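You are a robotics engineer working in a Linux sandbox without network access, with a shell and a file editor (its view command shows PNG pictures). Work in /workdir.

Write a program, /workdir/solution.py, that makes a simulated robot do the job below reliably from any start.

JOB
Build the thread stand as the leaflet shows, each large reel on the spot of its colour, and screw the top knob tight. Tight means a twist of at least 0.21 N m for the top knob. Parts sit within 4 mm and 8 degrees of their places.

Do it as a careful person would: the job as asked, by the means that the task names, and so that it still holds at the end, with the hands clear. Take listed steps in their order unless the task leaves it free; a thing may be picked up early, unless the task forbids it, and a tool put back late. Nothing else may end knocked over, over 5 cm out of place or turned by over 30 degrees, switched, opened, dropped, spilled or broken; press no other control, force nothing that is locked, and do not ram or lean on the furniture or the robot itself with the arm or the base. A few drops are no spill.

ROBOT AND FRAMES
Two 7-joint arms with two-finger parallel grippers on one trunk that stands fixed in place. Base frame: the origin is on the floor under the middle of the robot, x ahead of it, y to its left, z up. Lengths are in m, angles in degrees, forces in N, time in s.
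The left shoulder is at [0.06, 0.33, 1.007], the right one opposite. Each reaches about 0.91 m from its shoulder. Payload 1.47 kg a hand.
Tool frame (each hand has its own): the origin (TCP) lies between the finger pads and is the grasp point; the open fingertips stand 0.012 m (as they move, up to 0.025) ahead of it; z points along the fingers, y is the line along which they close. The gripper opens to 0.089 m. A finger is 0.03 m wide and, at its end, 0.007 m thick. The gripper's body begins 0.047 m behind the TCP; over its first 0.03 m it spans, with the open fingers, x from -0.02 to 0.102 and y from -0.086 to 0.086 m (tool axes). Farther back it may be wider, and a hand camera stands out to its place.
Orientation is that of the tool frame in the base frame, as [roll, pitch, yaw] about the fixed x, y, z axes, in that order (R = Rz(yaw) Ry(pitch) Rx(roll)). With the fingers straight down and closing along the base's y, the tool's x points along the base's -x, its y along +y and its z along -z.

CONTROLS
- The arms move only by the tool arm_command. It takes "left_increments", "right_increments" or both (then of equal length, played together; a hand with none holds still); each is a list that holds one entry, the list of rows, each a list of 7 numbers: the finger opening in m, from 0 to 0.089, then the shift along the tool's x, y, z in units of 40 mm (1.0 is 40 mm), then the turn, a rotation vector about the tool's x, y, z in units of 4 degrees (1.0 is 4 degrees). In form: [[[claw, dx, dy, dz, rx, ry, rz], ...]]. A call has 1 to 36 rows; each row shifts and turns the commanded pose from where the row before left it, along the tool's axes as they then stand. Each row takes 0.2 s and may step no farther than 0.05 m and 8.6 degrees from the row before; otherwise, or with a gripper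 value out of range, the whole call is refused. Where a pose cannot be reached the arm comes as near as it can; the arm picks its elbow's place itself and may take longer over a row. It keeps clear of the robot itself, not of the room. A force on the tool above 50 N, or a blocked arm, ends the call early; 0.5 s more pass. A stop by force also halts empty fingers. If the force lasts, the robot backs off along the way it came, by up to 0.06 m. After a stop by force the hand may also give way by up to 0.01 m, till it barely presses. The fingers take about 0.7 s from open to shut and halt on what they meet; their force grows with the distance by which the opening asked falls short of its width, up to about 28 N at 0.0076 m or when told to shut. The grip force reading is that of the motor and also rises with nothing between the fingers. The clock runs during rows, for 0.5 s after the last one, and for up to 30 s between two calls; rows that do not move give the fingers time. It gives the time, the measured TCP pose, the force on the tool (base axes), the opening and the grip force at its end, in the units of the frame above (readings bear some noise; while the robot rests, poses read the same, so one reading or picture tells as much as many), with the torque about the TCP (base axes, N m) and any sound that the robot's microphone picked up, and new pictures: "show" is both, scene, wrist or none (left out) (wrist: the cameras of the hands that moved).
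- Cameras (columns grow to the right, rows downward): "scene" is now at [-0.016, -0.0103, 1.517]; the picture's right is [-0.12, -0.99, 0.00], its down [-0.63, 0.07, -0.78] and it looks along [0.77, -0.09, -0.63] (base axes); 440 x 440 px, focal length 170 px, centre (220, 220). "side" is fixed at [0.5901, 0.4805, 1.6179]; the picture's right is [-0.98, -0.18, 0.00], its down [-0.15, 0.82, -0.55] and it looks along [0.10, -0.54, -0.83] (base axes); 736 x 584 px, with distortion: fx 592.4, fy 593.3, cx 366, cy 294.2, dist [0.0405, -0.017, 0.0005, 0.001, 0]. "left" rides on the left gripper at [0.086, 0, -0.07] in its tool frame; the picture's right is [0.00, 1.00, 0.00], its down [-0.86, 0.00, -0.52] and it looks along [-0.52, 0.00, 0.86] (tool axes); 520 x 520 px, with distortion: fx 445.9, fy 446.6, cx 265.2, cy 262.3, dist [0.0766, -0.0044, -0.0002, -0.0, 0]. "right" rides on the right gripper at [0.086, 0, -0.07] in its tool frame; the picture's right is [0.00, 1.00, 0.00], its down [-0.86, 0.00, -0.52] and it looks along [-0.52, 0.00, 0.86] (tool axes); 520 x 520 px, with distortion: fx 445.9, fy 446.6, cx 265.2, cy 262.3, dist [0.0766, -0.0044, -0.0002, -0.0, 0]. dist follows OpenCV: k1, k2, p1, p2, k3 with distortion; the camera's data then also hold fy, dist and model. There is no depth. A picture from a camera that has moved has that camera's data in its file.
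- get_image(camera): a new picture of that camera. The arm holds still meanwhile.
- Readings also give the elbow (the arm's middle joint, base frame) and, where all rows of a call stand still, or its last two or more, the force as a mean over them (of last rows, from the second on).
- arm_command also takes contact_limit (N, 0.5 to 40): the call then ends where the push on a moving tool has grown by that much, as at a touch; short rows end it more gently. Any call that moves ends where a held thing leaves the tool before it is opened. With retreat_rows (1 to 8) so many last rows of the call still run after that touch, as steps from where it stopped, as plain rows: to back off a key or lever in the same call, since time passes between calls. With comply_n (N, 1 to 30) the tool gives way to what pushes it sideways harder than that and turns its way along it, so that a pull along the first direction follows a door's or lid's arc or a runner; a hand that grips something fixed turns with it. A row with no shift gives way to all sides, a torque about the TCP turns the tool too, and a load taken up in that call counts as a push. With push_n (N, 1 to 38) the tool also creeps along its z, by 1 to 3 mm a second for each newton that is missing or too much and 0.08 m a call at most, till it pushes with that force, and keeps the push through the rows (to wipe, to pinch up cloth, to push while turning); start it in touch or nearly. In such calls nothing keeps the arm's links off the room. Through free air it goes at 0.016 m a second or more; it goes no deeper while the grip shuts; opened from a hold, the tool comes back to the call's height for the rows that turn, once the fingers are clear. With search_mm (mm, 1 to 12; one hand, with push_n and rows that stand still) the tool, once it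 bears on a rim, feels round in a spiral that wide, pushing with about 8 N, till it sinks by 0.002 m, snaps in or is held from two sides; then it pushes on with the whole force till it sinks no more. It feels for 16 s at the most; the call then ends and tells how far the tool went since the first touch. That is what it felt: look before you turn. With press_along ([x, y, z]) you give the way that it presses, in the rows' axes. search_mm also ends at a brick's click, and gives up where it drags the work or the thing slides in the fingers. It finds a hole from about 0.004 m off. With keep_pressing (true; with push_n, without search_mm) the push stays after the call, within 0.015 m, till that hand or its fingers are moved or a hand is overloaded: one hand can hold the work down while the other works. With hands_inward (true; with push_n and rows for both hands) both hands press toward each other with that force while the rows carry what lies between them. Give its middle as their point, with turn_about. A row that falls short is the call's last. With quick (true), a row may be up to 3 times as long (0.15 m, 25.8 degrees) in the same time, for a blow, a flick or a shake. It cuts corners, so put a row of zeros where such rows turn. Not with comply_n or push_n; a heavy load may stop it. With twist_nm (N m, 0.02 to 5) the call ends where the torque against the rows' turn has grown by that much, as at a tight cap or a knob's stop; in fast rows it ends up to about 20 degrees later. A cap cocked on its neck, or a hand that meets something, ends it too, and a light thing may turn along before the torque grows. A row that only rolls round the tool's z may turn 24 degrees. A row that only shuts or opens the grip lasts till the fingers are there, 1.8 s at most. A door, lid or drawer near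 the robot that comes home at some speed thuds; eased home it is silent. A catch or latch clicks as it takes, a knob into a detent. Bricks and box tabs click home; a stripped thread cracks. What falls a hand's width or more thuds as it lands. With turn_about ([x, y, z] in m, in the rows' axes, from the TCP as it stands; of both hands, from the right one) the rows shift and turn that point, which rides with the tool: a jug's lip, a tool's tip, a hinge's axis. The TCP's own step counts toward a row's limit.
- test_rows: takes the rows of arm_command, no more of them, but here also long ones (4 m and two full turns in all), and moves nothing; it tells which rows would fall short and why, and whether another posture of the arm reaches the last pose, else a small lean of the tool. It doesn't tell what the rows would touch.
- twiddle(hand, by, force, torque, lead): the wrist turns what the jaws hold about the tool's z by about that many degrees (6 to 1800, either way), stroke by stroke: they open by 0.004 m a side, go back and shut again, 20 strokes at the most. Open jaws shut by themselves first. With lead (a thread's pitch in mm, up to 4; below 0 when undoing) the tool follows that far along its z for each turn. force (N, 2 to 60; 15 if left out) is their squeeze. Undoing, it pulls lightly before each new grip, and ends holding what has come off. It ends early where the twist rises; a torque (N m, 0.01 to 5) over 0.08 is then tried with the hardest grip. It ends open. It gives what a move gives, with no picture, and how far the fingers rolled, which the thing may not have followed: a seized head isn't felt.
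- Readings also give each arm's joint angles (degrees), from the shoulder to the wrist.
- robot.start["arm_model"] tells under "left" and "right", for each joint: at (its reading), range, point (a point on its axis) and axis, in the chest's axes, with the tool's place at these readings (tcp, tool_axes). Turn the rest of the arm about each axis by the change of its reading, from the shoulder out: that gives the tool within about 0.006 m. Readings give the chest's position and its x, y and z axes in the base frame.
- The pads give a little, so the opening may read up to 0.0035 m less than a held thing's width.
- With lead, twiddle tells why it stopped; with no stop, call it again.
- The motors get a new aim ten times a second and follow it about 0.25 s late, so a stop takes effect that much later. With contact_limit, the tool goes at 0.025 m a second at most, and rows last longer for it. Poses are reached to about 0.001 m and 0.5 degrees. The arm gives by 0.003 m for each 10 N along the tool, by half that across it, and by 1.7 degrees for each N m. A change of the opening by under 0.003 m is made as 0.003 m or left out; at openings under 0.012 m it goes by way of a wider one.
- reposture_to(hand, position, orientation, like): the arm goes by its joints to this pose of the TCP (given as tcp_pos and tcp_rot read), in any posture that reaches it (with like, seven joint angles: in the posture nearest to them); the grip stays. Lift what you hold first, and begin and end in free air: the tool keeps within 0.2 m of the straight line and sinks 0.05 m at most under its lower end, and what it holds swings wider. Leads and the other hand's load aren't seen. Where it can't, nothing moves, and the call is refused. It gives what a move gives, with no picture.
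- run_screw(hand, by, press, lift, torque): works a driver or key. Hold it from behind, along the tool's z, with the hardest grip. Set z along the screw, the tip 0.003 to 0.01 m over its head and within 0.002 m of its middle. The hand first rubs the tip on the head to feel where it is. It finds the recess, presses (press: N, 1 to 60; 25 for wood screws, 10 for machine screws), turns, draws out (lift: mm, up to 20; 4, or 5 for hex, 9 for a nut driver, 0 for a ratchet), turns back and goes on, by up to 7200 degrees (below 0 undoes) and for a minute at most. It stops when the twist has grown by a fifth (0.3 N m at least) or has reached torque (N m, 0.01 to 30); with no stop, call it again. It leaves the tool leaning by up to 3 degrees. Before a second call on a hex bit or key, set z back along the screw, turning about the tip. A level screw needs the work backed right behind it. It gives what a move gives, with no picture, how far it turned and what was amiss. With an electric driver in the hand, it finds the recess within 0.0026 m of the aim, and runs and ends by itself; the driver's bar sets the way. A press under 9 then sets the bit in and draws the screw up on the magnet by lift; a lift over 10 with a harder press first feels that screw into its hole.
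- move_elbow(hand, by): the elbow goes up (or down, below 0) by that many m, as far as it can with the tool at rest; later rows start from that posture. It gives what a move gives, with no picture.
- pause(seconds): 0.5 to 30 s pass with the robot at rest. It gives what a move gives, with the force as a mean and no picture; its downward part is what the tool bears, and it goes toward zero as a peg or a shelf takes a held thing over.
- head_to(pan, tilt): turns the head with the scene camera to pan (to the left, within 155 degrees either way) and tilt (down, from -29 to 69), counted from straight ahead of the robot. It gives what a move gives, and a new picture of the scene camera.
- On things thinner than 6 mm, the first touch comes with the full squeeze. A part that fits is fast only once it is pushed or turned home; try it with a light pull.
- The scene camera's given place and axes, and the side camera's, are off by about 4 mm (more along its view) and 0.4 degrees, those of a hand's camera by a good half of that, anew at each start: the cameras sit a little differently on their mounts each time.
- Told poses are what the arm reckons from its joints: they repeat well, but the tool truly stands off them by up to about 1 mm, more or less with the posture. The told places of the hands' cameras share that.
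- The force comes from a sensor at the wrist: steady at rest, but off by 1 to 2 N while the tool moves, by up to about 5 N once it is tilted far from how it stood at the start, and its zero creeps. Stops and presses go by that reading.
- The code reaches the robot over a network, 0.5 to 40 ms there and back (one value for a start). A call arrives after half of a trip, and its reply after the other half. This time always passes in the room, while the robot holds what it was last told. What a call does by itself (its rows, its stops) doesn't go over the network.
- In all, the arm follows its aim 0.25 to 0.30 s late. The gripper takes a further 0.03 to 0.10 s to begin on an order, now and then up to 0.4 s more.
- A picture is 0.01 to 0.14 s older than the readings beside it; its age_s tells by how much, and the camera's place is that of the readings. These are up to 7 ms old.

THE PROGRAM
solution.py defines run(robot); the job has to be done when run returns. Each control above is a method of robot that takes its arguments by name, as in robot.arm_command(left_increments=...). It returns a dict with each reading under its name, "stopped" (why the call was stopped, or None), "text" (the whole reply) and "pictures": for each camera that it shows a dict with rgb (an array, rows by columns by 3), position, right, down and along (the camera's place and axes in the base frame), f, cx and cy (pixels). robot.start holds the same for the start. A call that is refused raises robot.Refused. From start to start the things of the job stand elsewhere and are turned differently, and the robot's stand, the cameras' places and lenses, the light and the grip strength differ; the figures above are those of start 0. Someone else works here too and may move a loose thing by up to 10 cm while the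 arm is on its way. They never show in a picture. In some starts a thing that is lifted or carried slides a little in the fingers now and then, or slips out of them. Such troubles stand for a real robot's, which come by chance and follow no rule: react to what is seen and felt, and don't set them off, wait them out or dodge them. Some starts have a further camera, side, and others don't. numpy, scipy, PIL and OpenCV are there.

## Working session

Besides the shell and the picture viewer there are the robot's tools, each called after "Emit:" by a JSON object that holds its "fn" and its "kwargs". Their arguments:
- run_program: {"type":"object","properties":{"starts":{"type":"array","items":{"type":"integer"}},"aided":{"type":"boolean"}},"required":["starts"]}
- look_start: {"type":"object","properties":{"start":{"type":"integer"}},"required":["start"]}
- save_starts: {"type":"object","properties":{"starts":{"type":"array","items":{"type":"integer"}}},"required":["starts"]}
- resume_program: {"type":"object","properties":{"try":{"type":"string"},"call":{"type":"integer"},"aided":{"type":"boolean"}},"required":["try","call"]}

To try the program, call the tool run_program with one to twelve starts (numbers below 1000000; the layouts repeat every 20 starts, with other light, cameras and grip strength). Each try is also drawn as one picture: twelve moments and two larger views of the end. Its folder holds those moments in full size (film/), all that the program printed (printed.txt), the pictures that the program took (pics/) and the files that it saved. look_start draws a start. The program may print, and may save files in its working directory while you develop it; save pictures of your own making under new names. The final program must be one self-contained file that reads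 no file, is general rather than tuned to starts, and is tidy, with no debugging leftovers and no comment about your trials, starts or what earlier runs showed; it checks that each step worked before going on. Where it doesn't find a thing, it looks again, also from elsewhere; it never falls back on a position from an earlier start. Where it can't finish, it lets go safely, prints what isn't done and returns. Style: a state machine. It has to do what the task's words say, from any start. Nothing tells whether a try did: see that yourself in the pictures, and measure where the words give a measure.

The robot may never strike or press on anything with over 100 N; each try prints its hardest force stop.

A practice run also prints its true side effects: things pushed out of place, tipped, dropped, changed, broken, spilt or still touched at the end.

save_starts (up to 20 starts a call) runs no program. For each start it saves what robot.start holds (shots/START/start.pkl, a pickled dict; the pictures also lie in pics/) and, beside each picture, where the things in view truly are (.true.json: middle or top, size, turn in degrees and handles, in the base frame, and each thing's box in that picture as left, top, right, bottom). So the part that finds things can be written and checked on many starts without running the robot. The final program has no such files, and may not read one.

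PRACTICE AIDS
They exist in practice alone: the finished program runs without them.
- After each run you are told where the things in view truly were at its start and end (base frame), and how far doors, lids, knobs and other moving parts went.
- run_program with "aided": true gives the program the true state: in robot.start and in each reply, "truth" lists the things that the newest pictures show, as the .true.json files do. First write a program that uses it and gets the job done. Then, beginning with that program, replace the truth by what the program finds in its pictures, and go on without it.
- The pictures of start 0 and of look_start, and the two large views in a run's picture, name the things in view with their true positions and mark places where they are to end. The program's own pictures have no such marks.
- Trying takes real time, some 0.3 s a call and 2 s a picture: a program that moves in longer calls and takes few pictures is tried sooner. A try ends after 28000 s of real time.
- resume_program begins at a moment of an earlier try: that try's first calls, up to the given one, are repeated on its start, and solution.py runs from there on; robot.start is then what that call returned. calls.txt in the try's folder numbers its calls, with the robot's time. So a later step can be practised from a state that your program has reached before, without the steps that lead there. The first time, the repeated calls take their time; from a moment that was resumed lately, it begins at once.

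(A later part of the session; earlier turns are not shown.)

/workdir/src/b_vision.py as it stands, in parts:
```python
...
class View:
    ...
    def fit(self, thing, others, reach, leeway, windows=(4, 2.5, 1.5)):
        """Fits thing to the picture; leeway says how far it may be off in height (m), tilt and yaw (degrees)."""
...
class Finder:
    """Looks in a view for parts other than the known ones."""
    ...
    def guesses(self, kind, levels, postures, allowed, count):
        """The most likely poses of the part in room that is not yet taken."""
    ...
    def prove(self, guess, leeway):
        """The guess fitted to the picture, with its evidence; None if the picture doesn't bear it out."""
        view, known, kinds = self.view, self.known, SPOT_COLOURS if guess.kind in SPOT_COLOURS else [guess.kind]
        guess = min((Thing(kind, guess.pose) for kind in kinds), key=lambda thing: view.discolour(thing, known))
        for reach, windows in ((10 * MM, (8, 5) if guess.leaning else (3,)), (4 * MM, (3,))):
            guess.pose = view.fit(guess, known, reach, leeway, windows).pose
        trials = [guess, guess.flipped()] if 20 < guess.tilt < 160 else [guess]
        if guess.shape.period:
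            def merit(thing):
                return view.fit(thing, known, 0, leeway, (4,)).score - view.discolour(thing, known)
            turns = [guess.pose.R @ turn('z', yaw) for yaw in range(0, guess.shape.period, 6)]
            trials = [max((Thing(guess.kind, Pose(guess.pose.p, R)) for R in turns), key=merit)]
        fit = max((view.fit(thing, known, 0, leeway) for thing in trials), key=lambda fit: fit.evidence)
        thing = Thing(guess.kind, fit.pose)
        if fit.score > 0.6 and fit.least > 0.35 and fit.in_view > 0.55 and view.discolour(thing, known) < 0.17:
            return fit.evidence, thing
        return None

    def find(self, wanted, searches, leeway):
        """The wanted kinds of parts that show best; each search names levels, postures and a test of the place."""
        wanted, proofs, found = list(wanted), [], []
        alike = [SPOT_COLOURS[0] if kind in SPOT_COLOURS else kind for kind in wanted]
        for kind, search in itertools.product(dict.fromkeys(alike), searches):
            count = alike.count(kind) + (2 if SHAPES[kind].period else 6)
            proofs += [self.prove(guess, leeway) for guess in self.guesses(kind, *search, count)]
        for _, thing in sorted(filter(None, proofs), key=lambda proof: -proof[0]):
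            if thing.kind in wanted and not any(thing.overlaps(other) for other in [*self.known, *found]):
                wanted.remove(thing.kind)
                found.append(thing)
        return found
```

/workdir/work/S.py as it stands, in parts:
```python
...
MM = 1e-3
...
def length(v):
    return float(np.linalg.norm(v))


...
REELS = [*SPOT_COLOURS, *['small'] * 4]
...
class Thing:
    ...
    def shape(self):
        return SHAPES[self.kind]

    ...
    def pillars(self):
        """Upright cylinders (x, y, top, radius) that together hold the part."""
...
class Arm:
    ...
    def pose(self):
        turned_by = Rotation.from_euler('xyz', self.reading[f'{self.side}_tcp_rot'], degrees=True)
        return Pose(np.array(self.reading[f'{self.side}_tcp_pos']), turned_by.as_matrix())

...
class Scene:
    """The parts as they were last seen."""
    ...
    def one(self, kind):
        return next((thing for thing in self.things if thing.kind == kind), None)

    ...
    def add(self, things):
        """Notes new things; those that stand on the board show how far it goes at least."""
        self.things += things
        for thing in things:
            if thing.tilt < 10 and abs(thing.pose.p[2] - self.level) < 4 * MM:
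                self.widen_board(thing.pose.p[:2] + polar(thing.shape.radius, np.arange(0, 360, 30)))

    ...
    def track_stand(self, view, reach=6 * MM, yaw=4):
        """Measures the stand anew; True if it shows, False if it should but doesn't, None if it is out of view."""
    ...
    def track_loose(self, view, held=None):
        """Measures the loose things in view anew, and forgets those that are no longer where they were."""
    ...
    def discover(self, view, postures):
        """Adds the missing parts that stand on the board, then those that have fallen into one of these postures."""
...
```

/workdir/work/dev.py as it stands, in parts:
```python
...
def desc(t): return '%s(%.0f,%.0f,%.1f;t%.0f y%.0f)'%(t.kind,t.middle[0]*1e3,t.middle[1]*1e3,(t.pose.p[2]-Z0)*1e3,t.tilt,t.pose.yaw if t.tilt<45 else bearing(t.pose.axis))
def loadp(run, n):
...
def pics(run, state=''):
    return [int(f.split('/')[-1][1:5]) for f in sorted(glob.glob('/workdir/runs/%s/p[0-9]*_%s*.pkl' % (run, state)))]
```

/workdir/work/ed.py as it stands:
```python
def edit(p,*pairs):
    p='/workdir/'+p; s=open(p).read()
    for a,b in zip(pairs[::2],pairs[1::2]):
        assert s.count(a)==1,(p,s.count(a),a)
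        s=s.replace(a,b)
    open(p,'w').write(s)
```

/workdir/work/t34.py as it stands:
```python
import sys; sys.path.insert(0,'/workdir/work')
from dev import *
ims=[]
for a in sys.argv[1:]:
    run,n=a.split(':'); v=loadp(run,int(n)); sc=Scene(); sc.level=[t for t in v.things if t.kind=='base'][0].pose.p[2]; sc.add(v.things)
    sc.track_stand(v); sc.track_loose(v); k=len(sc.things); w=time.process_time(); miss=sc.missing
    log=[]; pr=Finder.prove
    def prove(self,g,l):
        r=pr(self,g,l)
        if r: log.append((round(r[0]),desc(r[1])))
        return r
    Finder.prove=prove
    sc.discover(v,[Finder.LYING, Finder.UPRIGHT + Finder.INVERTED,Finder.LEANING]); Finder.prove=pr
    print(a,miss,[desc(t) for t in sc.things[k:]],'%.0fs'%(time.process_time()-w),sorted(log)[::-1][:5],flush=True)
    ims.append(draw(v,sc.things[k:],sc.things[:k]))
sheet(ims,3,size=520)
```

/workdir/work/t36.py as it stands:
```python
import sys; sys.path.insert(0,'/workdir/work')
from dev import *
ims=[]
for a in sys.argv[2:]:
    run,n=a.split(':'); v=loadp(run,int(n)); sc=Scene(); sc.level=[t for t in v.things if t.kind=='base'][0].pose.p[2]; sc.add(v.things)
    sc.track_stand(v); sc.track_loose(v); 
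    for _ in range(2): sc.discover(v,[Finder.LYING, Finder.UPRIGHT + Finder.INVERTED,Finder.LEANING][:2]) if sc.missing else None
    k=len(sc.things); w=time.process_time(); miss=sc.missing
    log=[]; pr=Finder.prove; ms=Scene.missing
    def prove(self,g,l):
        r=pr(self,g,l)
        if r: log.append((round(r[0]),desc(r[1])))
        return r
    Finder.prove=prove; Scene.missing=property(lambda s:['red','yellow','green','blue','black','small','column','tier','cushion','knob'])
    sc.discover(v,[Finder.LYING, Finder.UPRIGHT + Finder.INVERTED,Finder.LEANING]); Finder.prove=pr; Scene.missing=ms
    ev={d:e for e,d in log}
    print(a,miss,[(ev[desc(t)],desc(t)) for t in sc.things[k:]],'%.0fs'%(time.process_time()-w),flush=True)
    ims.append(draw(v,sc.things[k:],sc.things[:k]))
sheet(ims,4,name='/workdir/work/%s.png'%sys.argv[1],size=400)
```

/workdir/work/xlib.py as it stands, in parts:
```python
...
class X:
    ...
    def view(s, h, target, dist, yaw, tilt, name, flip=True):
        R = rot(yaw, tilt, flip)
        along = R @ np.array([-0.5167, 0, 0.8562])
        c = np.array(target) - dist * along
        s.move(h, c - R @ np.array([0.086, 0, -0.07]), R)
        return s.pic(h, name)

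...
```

```bash
cd /workdir; export OMP_NUM_THREADS=1 OPENBLAS_NUM_THREADS=1; R=011_start; (python3 work/t36.py p1 ${R}101:213 ${R}103:336 ${R}106:327 ${R}107:97 ${R}107:184 ${R}108:94 ${R}108:340 ${R}100:13 > /tmp/p1.txt 2>&1 &  sleep 3; python3 work/t36.py p2 ${R}109:168 ${R}102:13 ${R}104:335 ${R}105:329 ${R}110:336 010_start30:245 010_start39:208 010_start30:253 > /tmp/p2.txt 2>&1; wait); cat /tmp/p1.txt /tmp/p2.txt
```

```text
Still running in the background as job /tmp/bash_jobs.1000/71d79b1f58e6 (pid 7655).
```

```bash
cd /workdir; cat work/t33.py; cat /tmp/p1.txt /tmp/p2.txt; cat work/devwrap.py
```

```text
import sys,re,glob
for run in sys.argv[1:]:
  for f in sorted(glob.glob('/workdir/runs/%s_start*/log.txt'%run)):
    L=open(f).read().split('\n'); out=[]
    for i,l in enumerate(L):
        if l.startswith('== align') and not any(x.startswith('== lower') for x in L[max(0,i-4):i]):
            kind=l.split()[4].split('(')[0]; fits=[]
            for m in L[i+1:i+25]:
                if m.strip().startswith('fit '+kind+'('): fits.append(m)
                elif fits and ('arm_com' in m or '==' in m): break
            if not fits: continue
            num=lambda s:[float(x) for x in re.findall(r'-?\d+\.?\d*',s)]
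            a=num(fits[0].split('->')[0]); best=max(fits,key=lambda m:float(re.search(r' s([\d.]+)',m).group(1))); b=num(best.split('->')[1])
            if abs(b[2]-a[2])>3.5 or b[3]>4: out.append('%s dz%.0f t%.0f s%.2f'%(kind,b[2]-a[2],b[3],b[5]))
    print(f.split('/')[-2],'SLIPS',open(f).read().count('left the tool'),out)
011_start101:213 [] [(22, 'yellow(513,-99,14.6;t99 y2)')] 95s
011_start103:336 [] [] 109s
011_start106:327 [] [(22, 'black(516,132,29.5;t103 y-1)')] 106s
011_start107:97 [] [] 110s
011_start107:184 [] [(13, 'knob(675,-74,100.0;t1 y0)')] 114s
011_start109:168 [] [] 103s
011_start102:13 [] [(11, 'knob(689,-380,36.5;t5 y-0)')] 86s
011_start104:335 [] [(29, 'black(932,-139,15.1;t98 y88)')] 112s
011_start105:329 [] [(27, 'black(924,-139,25.3;t98 y89)'), (21, 'knob(672,-59,195.8;t2 y0)')] 114s
011_start110:336 [] [] 110s
010_start30:245 ['column'] [] 86s


# ================= DEV WRAPPER =================
import pickle, time, traceback, os
SAVE = True
LIMIT = 1400


def desc(t):
    return '%s(%.1f,%.1f,%.1f;t%.1f y%.0f)' % (t.kind, t.pose.p[0] * 1e3, t.pose.p[1] * 1e3, t.pose.p[2] * 1e3, t.tilt, t.pose.yaw if t.tilt < 45 else bearing(t.pose.axis))


class Logged:
    def __init__(self, robot):
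        self._r, self.start, self.Refused = robot, robot.start, robot.Refused
        self.f = open('log.txt', 'w'); self.n = 0; self.t = robot.start['t']; self.job = None; self.state = ''; self.cpu = time.process_time()

    def log(self, *a):
        print(*a, file=self.f, flush=True)

    def __getattr__(self, name):
        fn = getattr(self._r, name)

        def call(**k):
            cpu = time.process_time() - self.cpu
            if self.t > LIMIT:
                raise RuntimeError('dev abort')
            w = time.time()
            try:
                r = fn(**k)
            except self.Refused as e:
                self.log('   REFUSED', name, str(e)[:300]); raise
            finally:
                self.cpu = time.process_time()
            self.n += 1
            w = time.time() - w
            if name == 'get_image':
                side = k['camera']
                self.log('   #%d pic %s cpu%.1f' % (self.n, side, cpu))
                if SAVE and self.job:
                    arm = [a for a in self.job.arms if a.side == side][0]
                    pic = dict(r['pictures'][side]); pic['png'] = cv2.imencode('.png', np.asarray(pic.pop('rgb')))[1]
                    pickle.dump({'pic': pic, 'read': {a: b for a, b in arm.reading.items() if a != 'pictures' and a != 'arm_model'},
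                                 'side': side, 'mount': np.median(arm.mount_errors or [np.zeros(3)], axis=0), 'state': self.state,
                                 'things': [(t.kind, t.pose.p, t.pose.R, t.seat and t.seat.name, t is arm.held) for t in self.job.scene.things]},
                                open('p%04d_%s.pkl' % (self.n, self.state), 'wb'))
            elif name == 'test_rows':
                if 'fall short' in r['text']:
                    self.log('   #%d test_rows: %s' % (self.n, r['text'][:400]))
            else:
                side = k.get('hand') or ('left' if 'left_increments' in k else 'right')
                rows = k.get(side + '_increments', [[]])[0]
                opts = {a: b for a, b in k.items() if 'increments' not in a and a not in ('hand', 'press_along', 'position', 'orientation', 'like')}
                self.t = r['t']
                f = lambda key, m=1, d=0: ','.join('%.*f' % (d, x * m) for x in r[side + '_' + key])
                self.log('   #%d t%.0f cpu%.1f w%.0f %s %s n%d %s -> p(%s) r(%s) gap%.1f F(%s) T(%s) J(%s) %s' % (
                    self.n, r['t'], cpu, w, name[:7], side[0], len(rows), opts or '', f('tcp_pos', 1e3, 1), f('tcp_rot', 1, 1), r[side + '_finger_gap'] * 1e3,
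                    f('ft_force', 1, 1), f('ft_torque', 1, 2), f('joint angles'), 'STOP ' + r['stopped'] if r['stopped'] else ''))
                extra = [l for l in r['text'].split('\n') if not l.startswith(('t:', 'left_', 'right_', 'chest', 'head', 'stopped')) and l.strip()]
                if extra:
                    self.log('      | ' + ' | '.join(extra)[:500])
            return r
        return call


def instrument(robot, job):
    robot.job = job
    for name in [n for n in STATES if hasattr(job, n)]:
        def wrapped(fn=getattr(job, name), name=name):
            m = job.move
            robot.state = name
            robot.log('== %s t%.0f %s' % (name, robot.t, '' if not m else '%s %s pitch%.0f -> %s %s' % (m.arm.side, desc(m.thing), m.pitch, m.goal.seat.name if m.goal.seat else '', desc(m.goal))))
            try:
                return fn()
            except Setback as e:
                robot.log('   SETBACK', e); raise
        setattr(job, name, wrapped)
    plain = View.fit

    def fit(self, thing, others, reach, leeway, windows=(4, 2.5, 1.5)):
        r = plain(self, thing, others, reach, leeway, windows)
        if len(windows) == 3 and robot.state not in ('survey', 'find_base') and (thing.kind in ('base', 'stud') or job.move and thing.kind == job.move.thing.kind or r.score < 0.55 or thing.seat):
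            robot.log('      fit %s -> %s s%.2f n%d v%.2f' % (desc(thing), desc(Thing('', r.pose)), r.score, r.support, r.in_view))
        return r
    View.fit = fit


STATES = ('prepare find_base find_stand survey examine choose approach grasp draw carry align lower screw release recover inspect finish '
          'rethink shift start_thread tighten test_knob push_home seat_knob regrip').split()


def run(robot):
    robot = Logged(robot)
    job = Job(robot)
    instrument(robot, job)
    try:
        (globals().get('dev_run') or Job.run)(job)
    except Exception:
        robot.log(traceback.format_exc()); print(traceback.format_exc()[-900:])
    robot.log('END t%.0f' % robot.t, [desc(t) for t in job.scene.things])
    print('END t%.0f calls %d' % (robot.t, robot.n))
```

```bash
cd /workdir; python3 work/t33.py 009 011; grep -h -B3 "left the tool" runs/011_start*/log.txt runs/009_start*/log.txt | grep -v "^--" | cut -c1-150 | grep -E "==|left the tool" | sed -e 's/cpu[^ ]* w[^ ]* //' -e 's/ F(.*//'
```

```text
009_start16 SLIPS 0 ['small dz-7 t19 s0.58']
009_start17 SLIPS 0 ['small dz-8 t1 s0.54', 'small dz-7 t3 s0.76']
009_start18 SLIPS 0 []
009_start19 SLIPS 0 ['green dz-11 t1 s0.94']
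009_start20 SLIPS 0 ['small dz-15 t4 s0.53', 'small dz-3 t14 s0.62']
009_start21 SLIPS 0 ['green dz-14 t3 s0.91', 'tier dz-6 t1 s0.88']
009_start22 SLIPS 0 []
009_start23 SLIPS 0 []
009_start24 SLIPS 1 []
009_start25 SLIPS 0 []
009_start26 SLIPS 0 []
009_start27 SLIPS 0 []
011_start100 SLIPS 0 ['black dz-12 t7 s0.85', 'column dz-5 t1 s0.88', 'tier dz-6 t0 s0.89']
011_start101 SLIPS 0 []
011_start102 SLIPS 0 []
011_start103 SLIPS 1 []
011_start104 SLIPS 0 []
011_start105 SLIPS 0 []
011_start106 SLIPS 1 ['small dz-4 t1 s0.75']
011_start107 SLIPS 2 []
011_start108 SLIPS 3 ['knob dz2 t90 s0.75']
011_start109 SLIPS 1 []
011_start110 SLIPS 0 ['small dz-4 t1 s0.78']
011_start111 SLIPS 0 []
== carry t463 right knob(612.2,80.4,749.3;t0.1 y-30) pitch0 -> top knob knob(672.6,-74.1,922.3;t0.0 y2)
== carry t466 right knob(590.3,81.7,749.3;t0.1 y-30) pitch0 -> top knob knob(675.2,-74.6,922.0;t0.0 y-0)
== carry t131 left black(709.3,205.3,749.3;t0.0 y0) pitch47 -> black reel black(651.8,-0.3,772.3;t0.0 y-0)
== lower t252 right column(675.3,-73.6,955.6;t0.3 y30) pitch47 -> column column(675.0,-73.4,772.0;t0.0 y0)
== carry t124 left black(709.5,204.3,749.6;t0.1 y-0) pitch47 -> black reel black(644.3,8.7,772.3;t0.0 y0)
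== carry t469 right knob(589.8,62.5,748.6;t0.0 y-30) pitch0 -> top knob knob(668.0,-64.3,922.3;t0.0 y1)
== carry t572 right knob(593.5,78.4,749.3;t0.2 y-45) pitch0 -> top knob knob(666.1,-66.0,922.8;t0.0 y-0)
== carry t229 right column(764.7,-369.6,748.6;t0.2 y-0) pitch47 -> column column(675.1,-75.4,771.5;t0.0 y-0)
== carry t188 left blue(708.7,278.9,748.0;t0.1 y-0) pitch35 -> blue reel blue(728.2,-15.8,772.3;t0.0 y-1)
```

```bash
cd /workdir; cat work/mock.py; cat work/x_drop.py; cat /tmp/p1.txt /tmp/p2.txt | cut -c1-200
```

```text
"""Rough stand-in for the robot: python3 work/mock.py seed [slip=0.1] [shuffle=1] [mover=0.05] [slide=0.1]"""
import sys, os, glob, pickle, time, types
seed = int(sys.argv[1]); OPT = dict(a.split('=') for a in sys.argv[2:]); opt = lambda k, d=0: float(OPT.get(k, d))
os.makedirs('/tmp/mock/%d' % seed, exist_ok=True); os.chdir('/tmp/mock/%d' % seed)
for f in glob.glob('*'): os.remove(f)
src = ''.join(open(f).read() for f in sorted(glob.glob('/workdir/src/*.py'))) + open('/workdir/work/devwrap.py').read() + (open('/workdir/work/' + OPT['extra']).read() if 'extra' in OPT else '')
open('S.py', 'w').write(src); sys.path.insert(0, os.getcwd())
import S
from S import *
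cv2.setNumThreads(1)
S.SAVE = bool(opt('save'))
rng = np.random.default_rng(seed); Z0 = 0.7487
class Refused(Exception): pass
exec(open('/workdir/work/kin.py').read().split('import re\n')[1].split('def calls')[0])
class Mock:
    Refused = Refused
    def __init__(s):
        L = [('base', .8, -.05), ('red', .625, .205), ('yellow', .71, .13), ('green', .625, .13), ('blue', .71, .28), ('black', .71, .205), ('column', .765, -.37), ('tier', .73, -.255), ('cushion', .685, -.385), ('knob', .625, .28)] + [('small', .605, -.205 - .06 * i) for i in range(4)]
        s.things = [Thing(k, Pose(np.array([x, y, Z0]))) for k, x, y in L]; s.base = s.things[0]
        if opt('shuffle'):
            s.base.pose = Pose(s.base.pose.p + np.r_[rng.uniform(-.03, .01), rng.uniform(-.03, .03), 0], turn('z', rng.uniform(-180, 180)))
            for t in s.things[1:]:
                s.shove(t, 0.04); t.pose.R = turn('z', rng.uniform(-180, 180))
        s.t = 0; s.aim = {'left': Pose(np.array([.43, .16, 1.06]), turn('y', 180)), 'right': Pose(np.array([.38, -.11, 1.1]), turn('y', 180))}
        s.err = {h: np.zeros(3) for h in s.aim}
        s.gap = {h: .0888 for h in s.aim}; s.held = {h: None for h in s.aim}; s.grip = {}
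        s.mount = {h: rng.normal(0, 1, 3) * (1.5e-3, 1.1e-3, 2.4e-3) for h in s.aim}
        s.bias = {h: rng.normal(0, 0.5e-3, 3) for h in s.aim}
        s.q = {h: C[h].at.copy() for h in s.aim}; s.worst = []
        s.turns = 0; s.threaded = False
        s.start = s.reply(); s.start['arm_model'] = st['arm_model']; s.events = []
    def note(s, *a):
        m = 'MOCK t%.0f ' % s.t + ' '.join(map(str, a))
        if not s.events or s.events[-1].split()[2:5] != m.split()[2:5]: print(m)
        s.events.append(m)
    def on_board(s, xy, m=0): return .56 + m < xy[0] < .92 - m and -.49 + m < xy[1] < .39 - m
    def shove(s, t, far):
        for i in range(2000):
            far *= 1 + .002 * (i > 200)
            d = np.r_[polar(rng.uniform(far / 3, far), rng.uniform(0, 360)), 0]
            xy = (t.middle + d)[:2]
            if s.on_board(xy, t.shape.radius) and all(length(xy - o.middle[:2]) > t.shape.bound + o.shape.radius + .008 for o in s.things if o is not t and not o.seat):
                for o in ([t] + [o for o in s.things if o.seat] if t is s.base else [t]): o.pose = o.pose.shifted(d)
                return
    def true(s, h): return s.aim[h].shifted(s.err[h] + s.bias[h])
    def reply(s, stopped=None, text=''):
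        r = {'t': s.t, 'stopped': stopped, 'text': text, 'chest position': [0, 0, 1.007], 'pictures': {}}
        for h in s.aim:
            r[h + '_tcp_pos'] = list(np.round(s.aim[h].p + s.err[h], 4)); r[h + '_tcp_rot'] = list(np.round(Rotation.from_matrix(s.aim[h].R).as_euler('xyz', degrees=True), 1))
            r[h + '_finger_gap'] = s.gap[h]; r[h + '_ft_force'] = [0, 0, 0]; r[h + '_ft_torque'] = [0, 0, .33 * (s.threaded and s.gap[h] < .03)]; r[h + '_joint angles'] = list(s.q[h]); r[h + '_elbow'] = [0.2, 0, 1.25]; r[h + '_grip_force'] = 0
        return r
    def reach(s, h, P):
        sh = np.array([.06, .33 if h == 'left' else -.33, 1.007]); b = P.p - .247 * P.axis; i = sh - b
        return length(b + .076 * unit(i - (i @ P.axis) * P.axis) - sh) < .649
    def reposture_to(s, hand, position, orientation, like):
        s.aim[hand] = Pose(np.array(position), Rotation.from_euler('xyz', orientation, degrees=True).as_matrix()); s.t += 3
        q = np.array(like, float); A = C[hand].fk(q)[0]; B = s.aim[hand]; rv = Rotation.from_matrix(B.R @ A.R.T).as_rotvec()
        if not s.reach(hand, B): raise Refused('reach')
        s.q[hand] = C[hand].track(q, [Pose(A.p + (B.p - A.p) * k / 6, Rotation.from_rotvec(rv * k / 6).as_matrix() @ A.R) for k in range(1, 7)])
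        return s.reply()
    def step(s, P, row): return P @ Pose(np.array(row[1:4]) * .04, Rotation.from_rotvec(np.array(row[4:]) * 4, degrees=True).as_matrix())
    def test_rows(s, **k):
        h = 'left' if 'left_increments' in k else 'right'; P = s.aim[h]
        for row in k[h + '_increments'][0]:
            P = s.step(P, row)
            if not s.reach(h, P): return {'text': 'row would fall short'}
        return {'text': 'every row is in reach'}
    def targets(s, t):
        """(xy, tip z, seat z, play, seat) of pegs and the post"""
        out = []
        tier = next((o for o in s.things if o.kind == 'tier' and o is not t), None)
        for seat in sum(LEAFLET[:1] + LEAFLET[3:4], []):
            c = s.base if seat.carrier == 'base' else tier
            if c and not any(o.seat is seat for o in s.things if o is not t):
                p = c.pose.carry(seat.at); out.append((p[:2], c.pose.p[2] + seat.tip, p[2], 2.6e-3, seat))
        top = max([Z0 + BASE_TOP] + [o.pose.p[2] + o.shape.height for o in s.things if o.seat and o.seat.on_post and o is not t])
        seat = next((q for q in sum(LEAFLET, []) if q.on_post and q.kind == t.kind), LEAFLET[1][0])
        out.append((s.base.pose.p[:2], Z0 + STUD_TOP - (.004 if t.kind == 'knob' else 0), top, {'tier': .9e-3, 'knob': 1.2e-3}.get(t.kind, 1.5e-3), seat))
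        return out
    def support(s, t):
        """the z of t's lowest point at rest, and the target that it is on"""
        if t.kind == 'column' and t.tilt > 150:
            t.pose = t.flipped().pose
            for h in s.held:
                if s.held[h] is t: s.grip[h] = s.true(h).inverse() @ t.pose
        low = t.middle[2] - abs(t.pose.axis[2]) * t.shape.middle[2] - np.sqrt(max(0, 1 - t.pose.axis[2] ** 2)) * t.shape.radius * (t.tilt > 10)
        xy = t.pose.p[:2] if t.tilt < 10 else t.middle[:2]
        if t.tilt < 10:
            for tg in s.targets(t):
                if length(xy - tg[0]) < tg[3] or (getattr(t, 'on', None) is tg[4] and low < tg[1]):
                    t.on = tg[4] if low < tg[1] else None
                    return low, (tg[1] if t.kind == 'knob' and not s.threaded else tg[2]), tg
        t.on = None
        z = Z0 if s.on_board(xy) else Z0 - .009 if xy[0] > .53 else 0
        for o in s.things:
            if o is not t:
                for x, y, top, r in o.pillars():
                    if length(xy - (x, y)) < r + t.shape.radius - .001: z = max(z, top)
        return low, z, None
    def hand_hits(s, h):
        P = s.true(h); B = hand_balls(s.gap[h]); C = P.carry(B[:, :3]); R = B[:, 3] - 1e-3
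        if (C[:, 2] - R < Z0).any(): return 'board'
        for o in s.things:
            if o is s.held[h] or length((o.middle - P.p)[:2]) > .4: continue
            for x, y, top, r in o.pillars():
                d = np.hypot(np.maximum(np.hypot(C[:, 0] - x, C[:, 1] - y) - r + (2.6e-3 if o is s.base and r < .01 else 0), 0), np.maximum(C[:, 2] - top, 0))
                if (d < R - (o.tilt > 10) * (4e-3 + 9e-3 * (abs(o.pose.axis @ P.R[:, 1]) > .9))).any(): return o.kind
        o = 'left' if h == 'right' else 'right'; B2 = hand_balls(s.gap[o]); C2 = s.true(o).carry(B2[:, :3])
        if (np.linalg.norm(C[:, None] - C2, axis=-1) < R[:, None] + B2[:, 3]).any(): return 'other hand'
    def settle(s, t, fell=False):
        low, z, tg = s.support(t)
        if tg and not (fell and low > tg[1] + .01):
            yaw = s.base.pose.yaw + round((t.pose.yaw - s.base.pose.yaw) / 90) * 90 if t.kind == 'tier' else t.pose.yaw
            t.pose = Pose(np.r_[tg[0], z], turn('z', yaw)); t.seat = tg[4]; return
        xy = t.middle[:2]
        if low - z < .015 and abs(z - Z0) < .01 or z == 0 or t.kind in ('tier', 'cushion', 'knob'):
            R = turn('z', t.pose.yaw) if t.tilt < 30 else turn('z', bearing(t.pose.axis)) @ turn('y', 90) if t.tilt < 150 else turn('x', 180)
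            t.pose = Thing.resting(t.kind, xy, Z0, R).pose
            if z != Z0: s.shove(t, .12)
        else:
            t.pose = Thing.resting(t.kind, xy, Z0, turn('z', rng.uniform(0, 360)) @ turn('y', 90)).pose
            pil = np.concatenate([o.pillars() for o in s.things if o is not t]); pil = pil[(pil[:, 2] > Z0 + .026) & (pil[:, 3] != .0657)]
            if length(xy - s.base.pose.p[:2]) < .09 and (np.linalg.norm(t.pillars()[:, None, :2] - pil[:, :2], axis=-1) - pil[:, 3] - t.shape.radius).min() > 0: t.pose = t.pose.shifted(UP * BASE_TOP)
            else: s.shove(t, .12 if z > Z0 else .05)
        if low - z > .006 or z != Z0: s.note('dropped', desc(t))
    def fingers(s, h, want):
        t = s.held[h]
        if t and want > s.gap[h] + .001:
            s.held[h] = None
            if t is not s.base and not t.seat: s.settle(t)
        elif t: return
        elif want < s.gap[h] - .002:
            P = s.true(h); pad = P.carry(UP * .01)
            for t in sorted(s.things, key=lambda t: t.kind != 'knob'):
                a = t.pose.axis; near = t.pose.p + a * np.clip((pad - t.pose.p) @ a, 0, t.shape.top if t is s.base else t.shape.height); q = (near - pad) @ P.R
                if abs(q[0]) < .022 and abs(q[2]) < .026 and abs(q[1]) < s.gap[h] / 2 and want < t.shape.grip and not (t is s.base and any(o.seat and o.seat.on_post for o in s.things)):
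                    if t is not s.base and not t.seat: t.pose = t.pose.shifted(-q[1] * P.R[:, 1])
                    s.held[h] = t; s.grip[h] = P.inverse() @ t.pose; s.gap[h] = (t.shape.top if abs(s.grip[h].axis[1]) > .7 else t.shape.grip) - .001; s.t += .5
                    s.fate = rng.uniform(0, .4) if rng.random() < opt('slip') and t is not s.base else 9; s.slide = rng.uniform(0, .2) if rng.random() < opt('slide') else 9
                    return
        s.gap[h] = min(want, .0888)
    def put(s, h, P):
        old = s.aim[h]; s.aim[h] = P; t = s.held[h]
        if t is s.base or t and t.seat:
            for o in s.things:
                if o is s.base or o.seat: o.pose = o.pose.shifted((P.p - old.p) * (1, 1, 0))
        elif t: t.pose = s.true(h) @ s.grip[h]
    def arm_command(s, twist_nm=None, comply_n=None, turn_about=None, contact_limit=None, push_n=None, search_mm=None, press_along=None, show=None, **k):
        h = 'left' if 'left_increments' in k else 'right'; rows = k[h + '_increments'][0]; stopped = None
        if not 1 <= len(rows) <= 36: raise Refused('rows')
        for r in rows:
            if length(r[1:4]) * .04 > .05 or (length(r[4:]) * 4 > 8.6 and length(r[4:6]) > 1e-6) or not 0 <= r[0] <= .089: raise Refused('row too long %s' % r)
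        if not any(s.held.values()) and len(rows) > 5 and rng.random() < opt('mover'):
            t = rng.choice([o for o in s.things if not o.seat and (o is not s.base or opt('movebase'))]); s.shove(t, .1); s.note('moved', desc(t))
        if search_mm:
            t = s.held[h]; s.t += 8; s.note('search', t and np.round(min((tg[0] - t.pose.p[:2] for tg in s.targets(t)), key=length) * 1e3, 1))
            for tg in s.targets(t) if t else []:
                d = tg[0] - t.pose.p[:2]
                if length(d) < search_mm * 1e-3 + tg[3]: s.put(h, s.aim[h].shifted(np.r_[d, -.004 * (t.kind != 'knob')]))
            return s.reply('it sank and bears again')
        for r in rows:
            s.fingers(h, r[0]); A = s.aim[h]; B = s.step(A, r); d = length(B.p - A.p)
            s.t += max(.2, d / .025) if contact_limit else .2
            if not s.reach(h, B): s.note('fell short'); stopped = 'fell short'; break
            n = max(1, int(d / (.001 if contact_limit else .01)))
            q = C[h].track(s.q[h], [s.step(A, np.array(r) * k / 3) for k in (1, 2, 3)]); dq = np.abs(q - s.q[h]).max(); s.q[h] = q
            if dq > 25: s.note('FASTJOINT', h, s.held[h] and s.held[h].kind, '%.0f' % dq, np.round(q))
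            if ((q < C[h].range[:, 0] + 15) | (q > C[h].range[:, 1] - 15)).any(): s.note('LIMIT', h, s.held[h] and s.held[h].kind, np.round(q))
            for i in range(1, n + 1):
                s.put(h, s.step(A, np.array(r) * i / n) if i < n else B); t = s.held[h]
                hit = s.hand_hits(h) if d > 0 or length(r[4:]) > 0 else None
                if t and t is not s.base and not t.seat and d > 0:
                    low, z, _ = s.support(t)
                    if low < z - (.0003 if contact_limit else .002): hit = hit or 'seat'
                    s.fate -= d / n; s.slide -= d / n
                    if s.slide < 0 and low > z + .008:
                        s.slide = 9; s.note('slid', t.kind); c = Pose(UP * .01); s.grip[h] = (c @ Pose(np.zeros(3), turn('y', rng.normal(0, 4))) @ c.inverse() @ s.grip[h]).shifted(-rng.uniform(0, .004) * s.aim[h].R[2])
                    if s.fate < 0 and not contact_limit:
                        s.note('slip', t.kind); s.held[h] = None; s.gap[h] = 0.0; s.settle(t, True); stopped = 'the held thing left the tool'; break
                if hit and contact_limit:
                    if hit != 'seat': s.note('touch', hit)
                    stopped = 'the force on the tool changed by as much as was asked'; break
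                if hit: s.note('COLLISION', h, hit, t and t.kind)
            if stopped: break
        if any(length(r[1:4]) > 0 for r in rows):
            s.err[h] = rng.normal(0, .00025, 3); s.put(h, s.aim[h])
        s.t += .5
        return s.reply(stopped)
    def twiddle(s, hand, by, force=15, torque=None, lead=0):
        t = s.held[hand] or next(o for o in s.things if o.kind == 'knob'); s.t += 20
        low, z, tg = s.support(t)
        s.held[hand] = None; s.gap[hand] = .036
        if not tg: s.settle(t); return s.reply(None, 'rolled')
        s.threaded = True; s.aim[hand] = s.aim[hand].shifted(UP * (tg[2] - low)); s.settle(t)
        return s.reply('the twist rose', 'the twist rose')
    def pause(s, seconds): s.t += seconds; return s.reply()
    def get_image(s, camera):
        h = camera; axes = np.array([[0, 1, 0], [-.857, 0, -.515], [-.515, 0, .857]])
        def cam(P): return dict(zip(('right', 'down', 'along'), axes @ P.R.T), position=P.carry([.086, 0, -.07]), f=445.9, fy=446.6, cx=265.2, cy=262.3, dist=[.0766, -.0044, 0, 0, 0], rgb=np.zeros((520, 520, 3)))
        v = View(cam(s.true(h)), s.true(h), s.gap[h], s.mount[h]); g = s.gap[h]; tip = fingertip(g)
        v.fingers = Shape(sum([block(tip - .07, tip - .0014, .0137, .0037, 'finger', (0, sd * (g / 2 + .0035))) + block(tip - .07, tip - .033, .014, .010, 'finger', (0, sd * (g / 2 + .017))) for sd in (-1, 1)], []))
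        px = np.stack(np.meshgrid(np.arange(520.), np.arange(520.)), -1).reshape(-1, 2); px = px + rng.uniform(-.45, .45, px.shape)
        _, _, col, own = v.render(px, s.things); q = v.on_plane(px, Z0)
        felt = (q[:, 0] > .56) & (q[:, 0] < .92) & (q[:, 1] > -.49) & (q[:, 1] < .39)
        col = np.where((own < 0)[:, None], np.where(felt[:, None], COLOURS['felt'], (170, 115, 65)), col).reshape(520, 520, 3)
        im = np.clip(cv2.GaussianBlur(col.astype(np.float32), (0, 0), .7) + rng.normal(0, 2, col.shape), 0, 255).astype(np.uint8)
        return {'pictures': {h: dict(cam(s.aim[h].shifted(s.err[h])), rgb=im)}}
m = Mock(); w = time.time()
run(m)
ok = all(t.seat and t.seat.kind == t.kind for t in m.things[1:])
print('RESULT seed', seed, 'OK' if ok else 'FAIL ' + ' '.join(desc(t) for t in m.things[1:] if not t.seat), 'wall %.0f' % (time.time() - w))


# dev only: drop parts on purpose, to exercise the recovery
_carry = Job.carry


def carry(self):
    if not hasattr(self, 'rng'):
        self.rng = np.random.default_rng(int(abs(self.robot.start['left_tcp_pos'][0]) * 1e4) + int(abs(self.robot.start['right_tcp_pos'][1]) * 1e7))
        kinds = [self.rng.choice(SPOT_COLOURS), self.rng.choice(['small', 'column', 'small']), self.rng.choice(['tier', 'cushion', 'knob', 'cushion', 'knob'])]
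        self.to_drop = [str(k) for k in kinds]
    move, arm = self.move, self.move.arm
    stance = self.planner.placing_stance(arm, move.goal)
    if move.thing.kind in self.to_drop and move.goal.seat and stance is not None:
        self.to_drop.remove(move.thing.kind)
        path = self.planner.route(arm, self.hover(stance), True)
        k = int(self.rng.uniform(0.3, 0.85) * len(path)) + 1
        arm.move(path[:k])
        low = move.thing.pose.p[2] - self.scene.level
        if low < 0.04:
            try:
                arm.move([raised(arm.stance, 0.04 - low)])
                arm.move([arm.stance + (0, 0, 0, 0, -35)])
            except OutOfReach:
                pass
        self.robot.log('   DROP', desc(move.thing)); print('DROP', desc(move.thing))
        arm.set_fingers(arm.gap + 0.02)
        arm.held, held = None, arm.held
        arm.move([raised(arm.stance, 0.035)])
        arm.held = held
        arm.set_fingers(0)
    return _carry(self)


Job.carry = carry
011_start101:213 [] [(22, 'yellow(513,-99,14.6;t99 y2)')] 95s
011_start103:336 [] [] 109s
011_start106:327 [] [(22, 'black(516,132,29.5;t103 y-1)')] 106s
011_start107:97 [] [] 110s
011_start107:184 [] [(13, 'knob(675,-74,100.0;t1 y0)')] 114s
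011_start108:94 [] [] 107s
011_start109:168 [] [] 103s
011_start102:13 [] [(11, 'knob(689,-380,36.5;t5 y-0)')] 86s
011_start104:335 [] [(29, 'black(932,-139,15.1;t98 y88)')] 112s
011_start105:329 [] [(27, 'black(924,-139,25.3;t98 y89)'), (21, 'knob(672,-59,195.8;t2 y0)')] 114s
011_start110:336 [] [] 110s
010_start30:245 ['column'] [] 86s
```

```bash
cd /workdir; export OMP_NUM_THREADS=1 OPENBLAS_NUM_THREADS=1; pkill -f t36.py; python3 - <<'E'
import sys; sys.path.insert(0,'work')
from ed import edit
edit('src/b_vision.py', """            return fit.evidence, thing
        return None
""", """            return fit.evidence - self.hidden_by(thing), thing
        return 0, thing

    def hidden_by(self, thing):
        \"\"\"How much of the evidence for the known things would be lost behind this one.\"\"\"
        def evidence(one, *more):
            others = [other for other in (*self.known, *more) if other is not one]
            return self.view.fit(one, others, 0, (MM, 0.3, 1), (2.5, 1.5)).evidence
        return sum(evidence(one) - evidence(one, thing) for one in self.known
                   if length(one.middle - thing.middle) < one.shape.bound + thing.shape.bound)
""", '''"""The guess fitted to the picture, with its evidence; None if the picture doesn't bear it out."""''',
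'''"""The evidence that the picture gives for the guess, and the guess as fitted to it."""''',
"""        for _, thing in sorted(filter(None, proofs), key=lambda proof: -proof[0]):
            if thing.kind in wanted and not any(""", """        for evidence, thing in sorted(proofs, key=lambda proof: -proof[0]):
            if evidence > 6 and thing.kind in wanted and not any(""")
for f in ('work/t34.py','work/t36.py'): edit(f,"if r: log","if r[0]: log")
E
cat > work/t37.py <<'E'
# knob phantoms: views that show the cushion, with the knob taken out of the scene
import sys; sys.path.insert(0,'/workdir/work')
from dev import *
for a in sys.argv[1:]:
    run,n=a.split(':'); v=loadp(run,int(n)); sc=Scene(); sc.level=[t for t in v.things if t.kind=='base'][0].pose.p[2]; sc.add(v.things)
    sc.track_stand(v); sc.track_loose(v); sc.discover(v,[]); 
    F=Finder(v,sc.things); out=[]
    for x,y,z,r in [top for thing in sc.things if thing.tilt < 10 and thing.kind not in REELS+['knob'] for top in thing.pillars() if .008<top[3]<.05]:
        for g in F.guesses('knob',[z],Finder.UPRIGHT,lambda xy:length(xy-(x,y))<r,3):
            e,t=F.prove(g,(3*MM,4,10))
            if e: out.append((round(e),round(F.hidden_by(t)),desc(t)))
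    print(a,out,flush=True)
E
R=011_start; python3 work/t37.py ${R}107:184 ${R}102:13 ${R}100:13 ${R}101:13 ${R}103:13 ${R}103:342 ${R}104:13 ${R}105:13 ${R}106:13 ${R}107:14 ${R}108:13 ${R}110:13 ${R}111:13 $(python3 -c "
import sys; sys.path.insert(0,'work')
from dev import *
print(' '.join('010_start%d:%d'%(r,n) for r in (33,34) for n in [n for n in pics('010_start%d'%r,'survey') if n>300][:8]))")
```

```text
011_start107:184 []
011_start102:13 [(-24, 33, 'knob(689,-383,29.6;t1 y0)'), (-22, 33, 'knob(689,-380,36.5;t5 y-0)'), (-22, 33, 'knob(690,-380,37.6;t5 y-0)')]
011_start100:13 [(-31, 39, 'knob(685,-383,28.3;t0 y0)'), (-22, 39, 'knob(686,-380,35.5;t4 y-0)'), (-21, 39, 'knob(686,-380,36.3;t4 y-0)')]
011_start101:13 [(-19, 36, 'knob(688,-380,34.6;t4 y-0)'), (-19, 36, 'knob(688,-380,35.5;t4 y-0)')]
011_start103:13 [(-27, 34, 'knob(686,-382,29.6;t1 y-0)'), (-23, 34, 'knob(687,-378,36.7;t4 y-0)'), (-23, 34, 'knob(687,-378,37.6;t4 y-0)')]
011_start103:342 []
011_start104:13 [(-20, 28, 'knob(686,-381,27.7;t1 y-0)'), (-15, 28, 'knob(687,-379,34.2;t4 y-0)')]
011_start105:13 [(-24, 32, 'knob(681,-382,28.9;t0 y0)'), (-17, 32, 'knob(680,-379,35.7;t4 y0)'), (-18, 32, 'knob(681,-379,36.7;t5 y0)')]
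011_start106:13 [(-20, 34, 'knob(690,-381,36.4;t4 y0)'), (-20, 34, 'knob(690,-380,37.2;t3 y0)')]
011_start107:14 [(-31, 38, 'knob(685,-383,28.7;t1 y-0)'), (-23, 38, 'knob(686,-380,35.8;t5 y-0)'), (-23, 38, 'knob(686,-379,36.7;t4 y0)')]
011_start108:13 [(-23, 32, 'knob(687,-383,30.1;t0 y-0)'), (-18, 32, 'knob(688,-379,37.0;t5 y-1)'), (-18, 32, 'knob(688,-379,38.2;t5 y-0)')]
011_start110:13 [(-28, 37, 'knob(685,-383,30.1;t0 y0)'), (-22, 37, 'knob(686,-380,36.9;t4 y-0)'), (-22, 37, 'knob(686,-380,37.8;t4 y-0)')]
011_start111:13 [(-24, 32, 'knob(685,-382,28.1;t1 y-0)'), (-20, 32, 'knob(687,-379,35.1;t5 y-0)'), (-21, 32, 'knob(687,-379,36.0;t5 y-0)')]
010_start33:362 []
010_start33:408 []
010_start33:414 []
010_start33:416 []
010_start33:419 []
010_start33:422 []
010_start33:424 []
010_start33:427 []
010_start34:427 []
010_start34:431 []
010_start34:435 []
010_start34:438 []
010_start34:450 []
010_start34:454 []
010_start34:456 [(-35, 49, 'knob(675,-64,170.5;t4 y1)'), (-38, 49, 'knob(675,-67,165.8;t3 y-0)'), (-35, 49, 'knob(675,-64,170.5;t4 y1)'), (-35, 49, 'knob(675,-64,171.0;t4 y0)')]
010_start34:458 []
```

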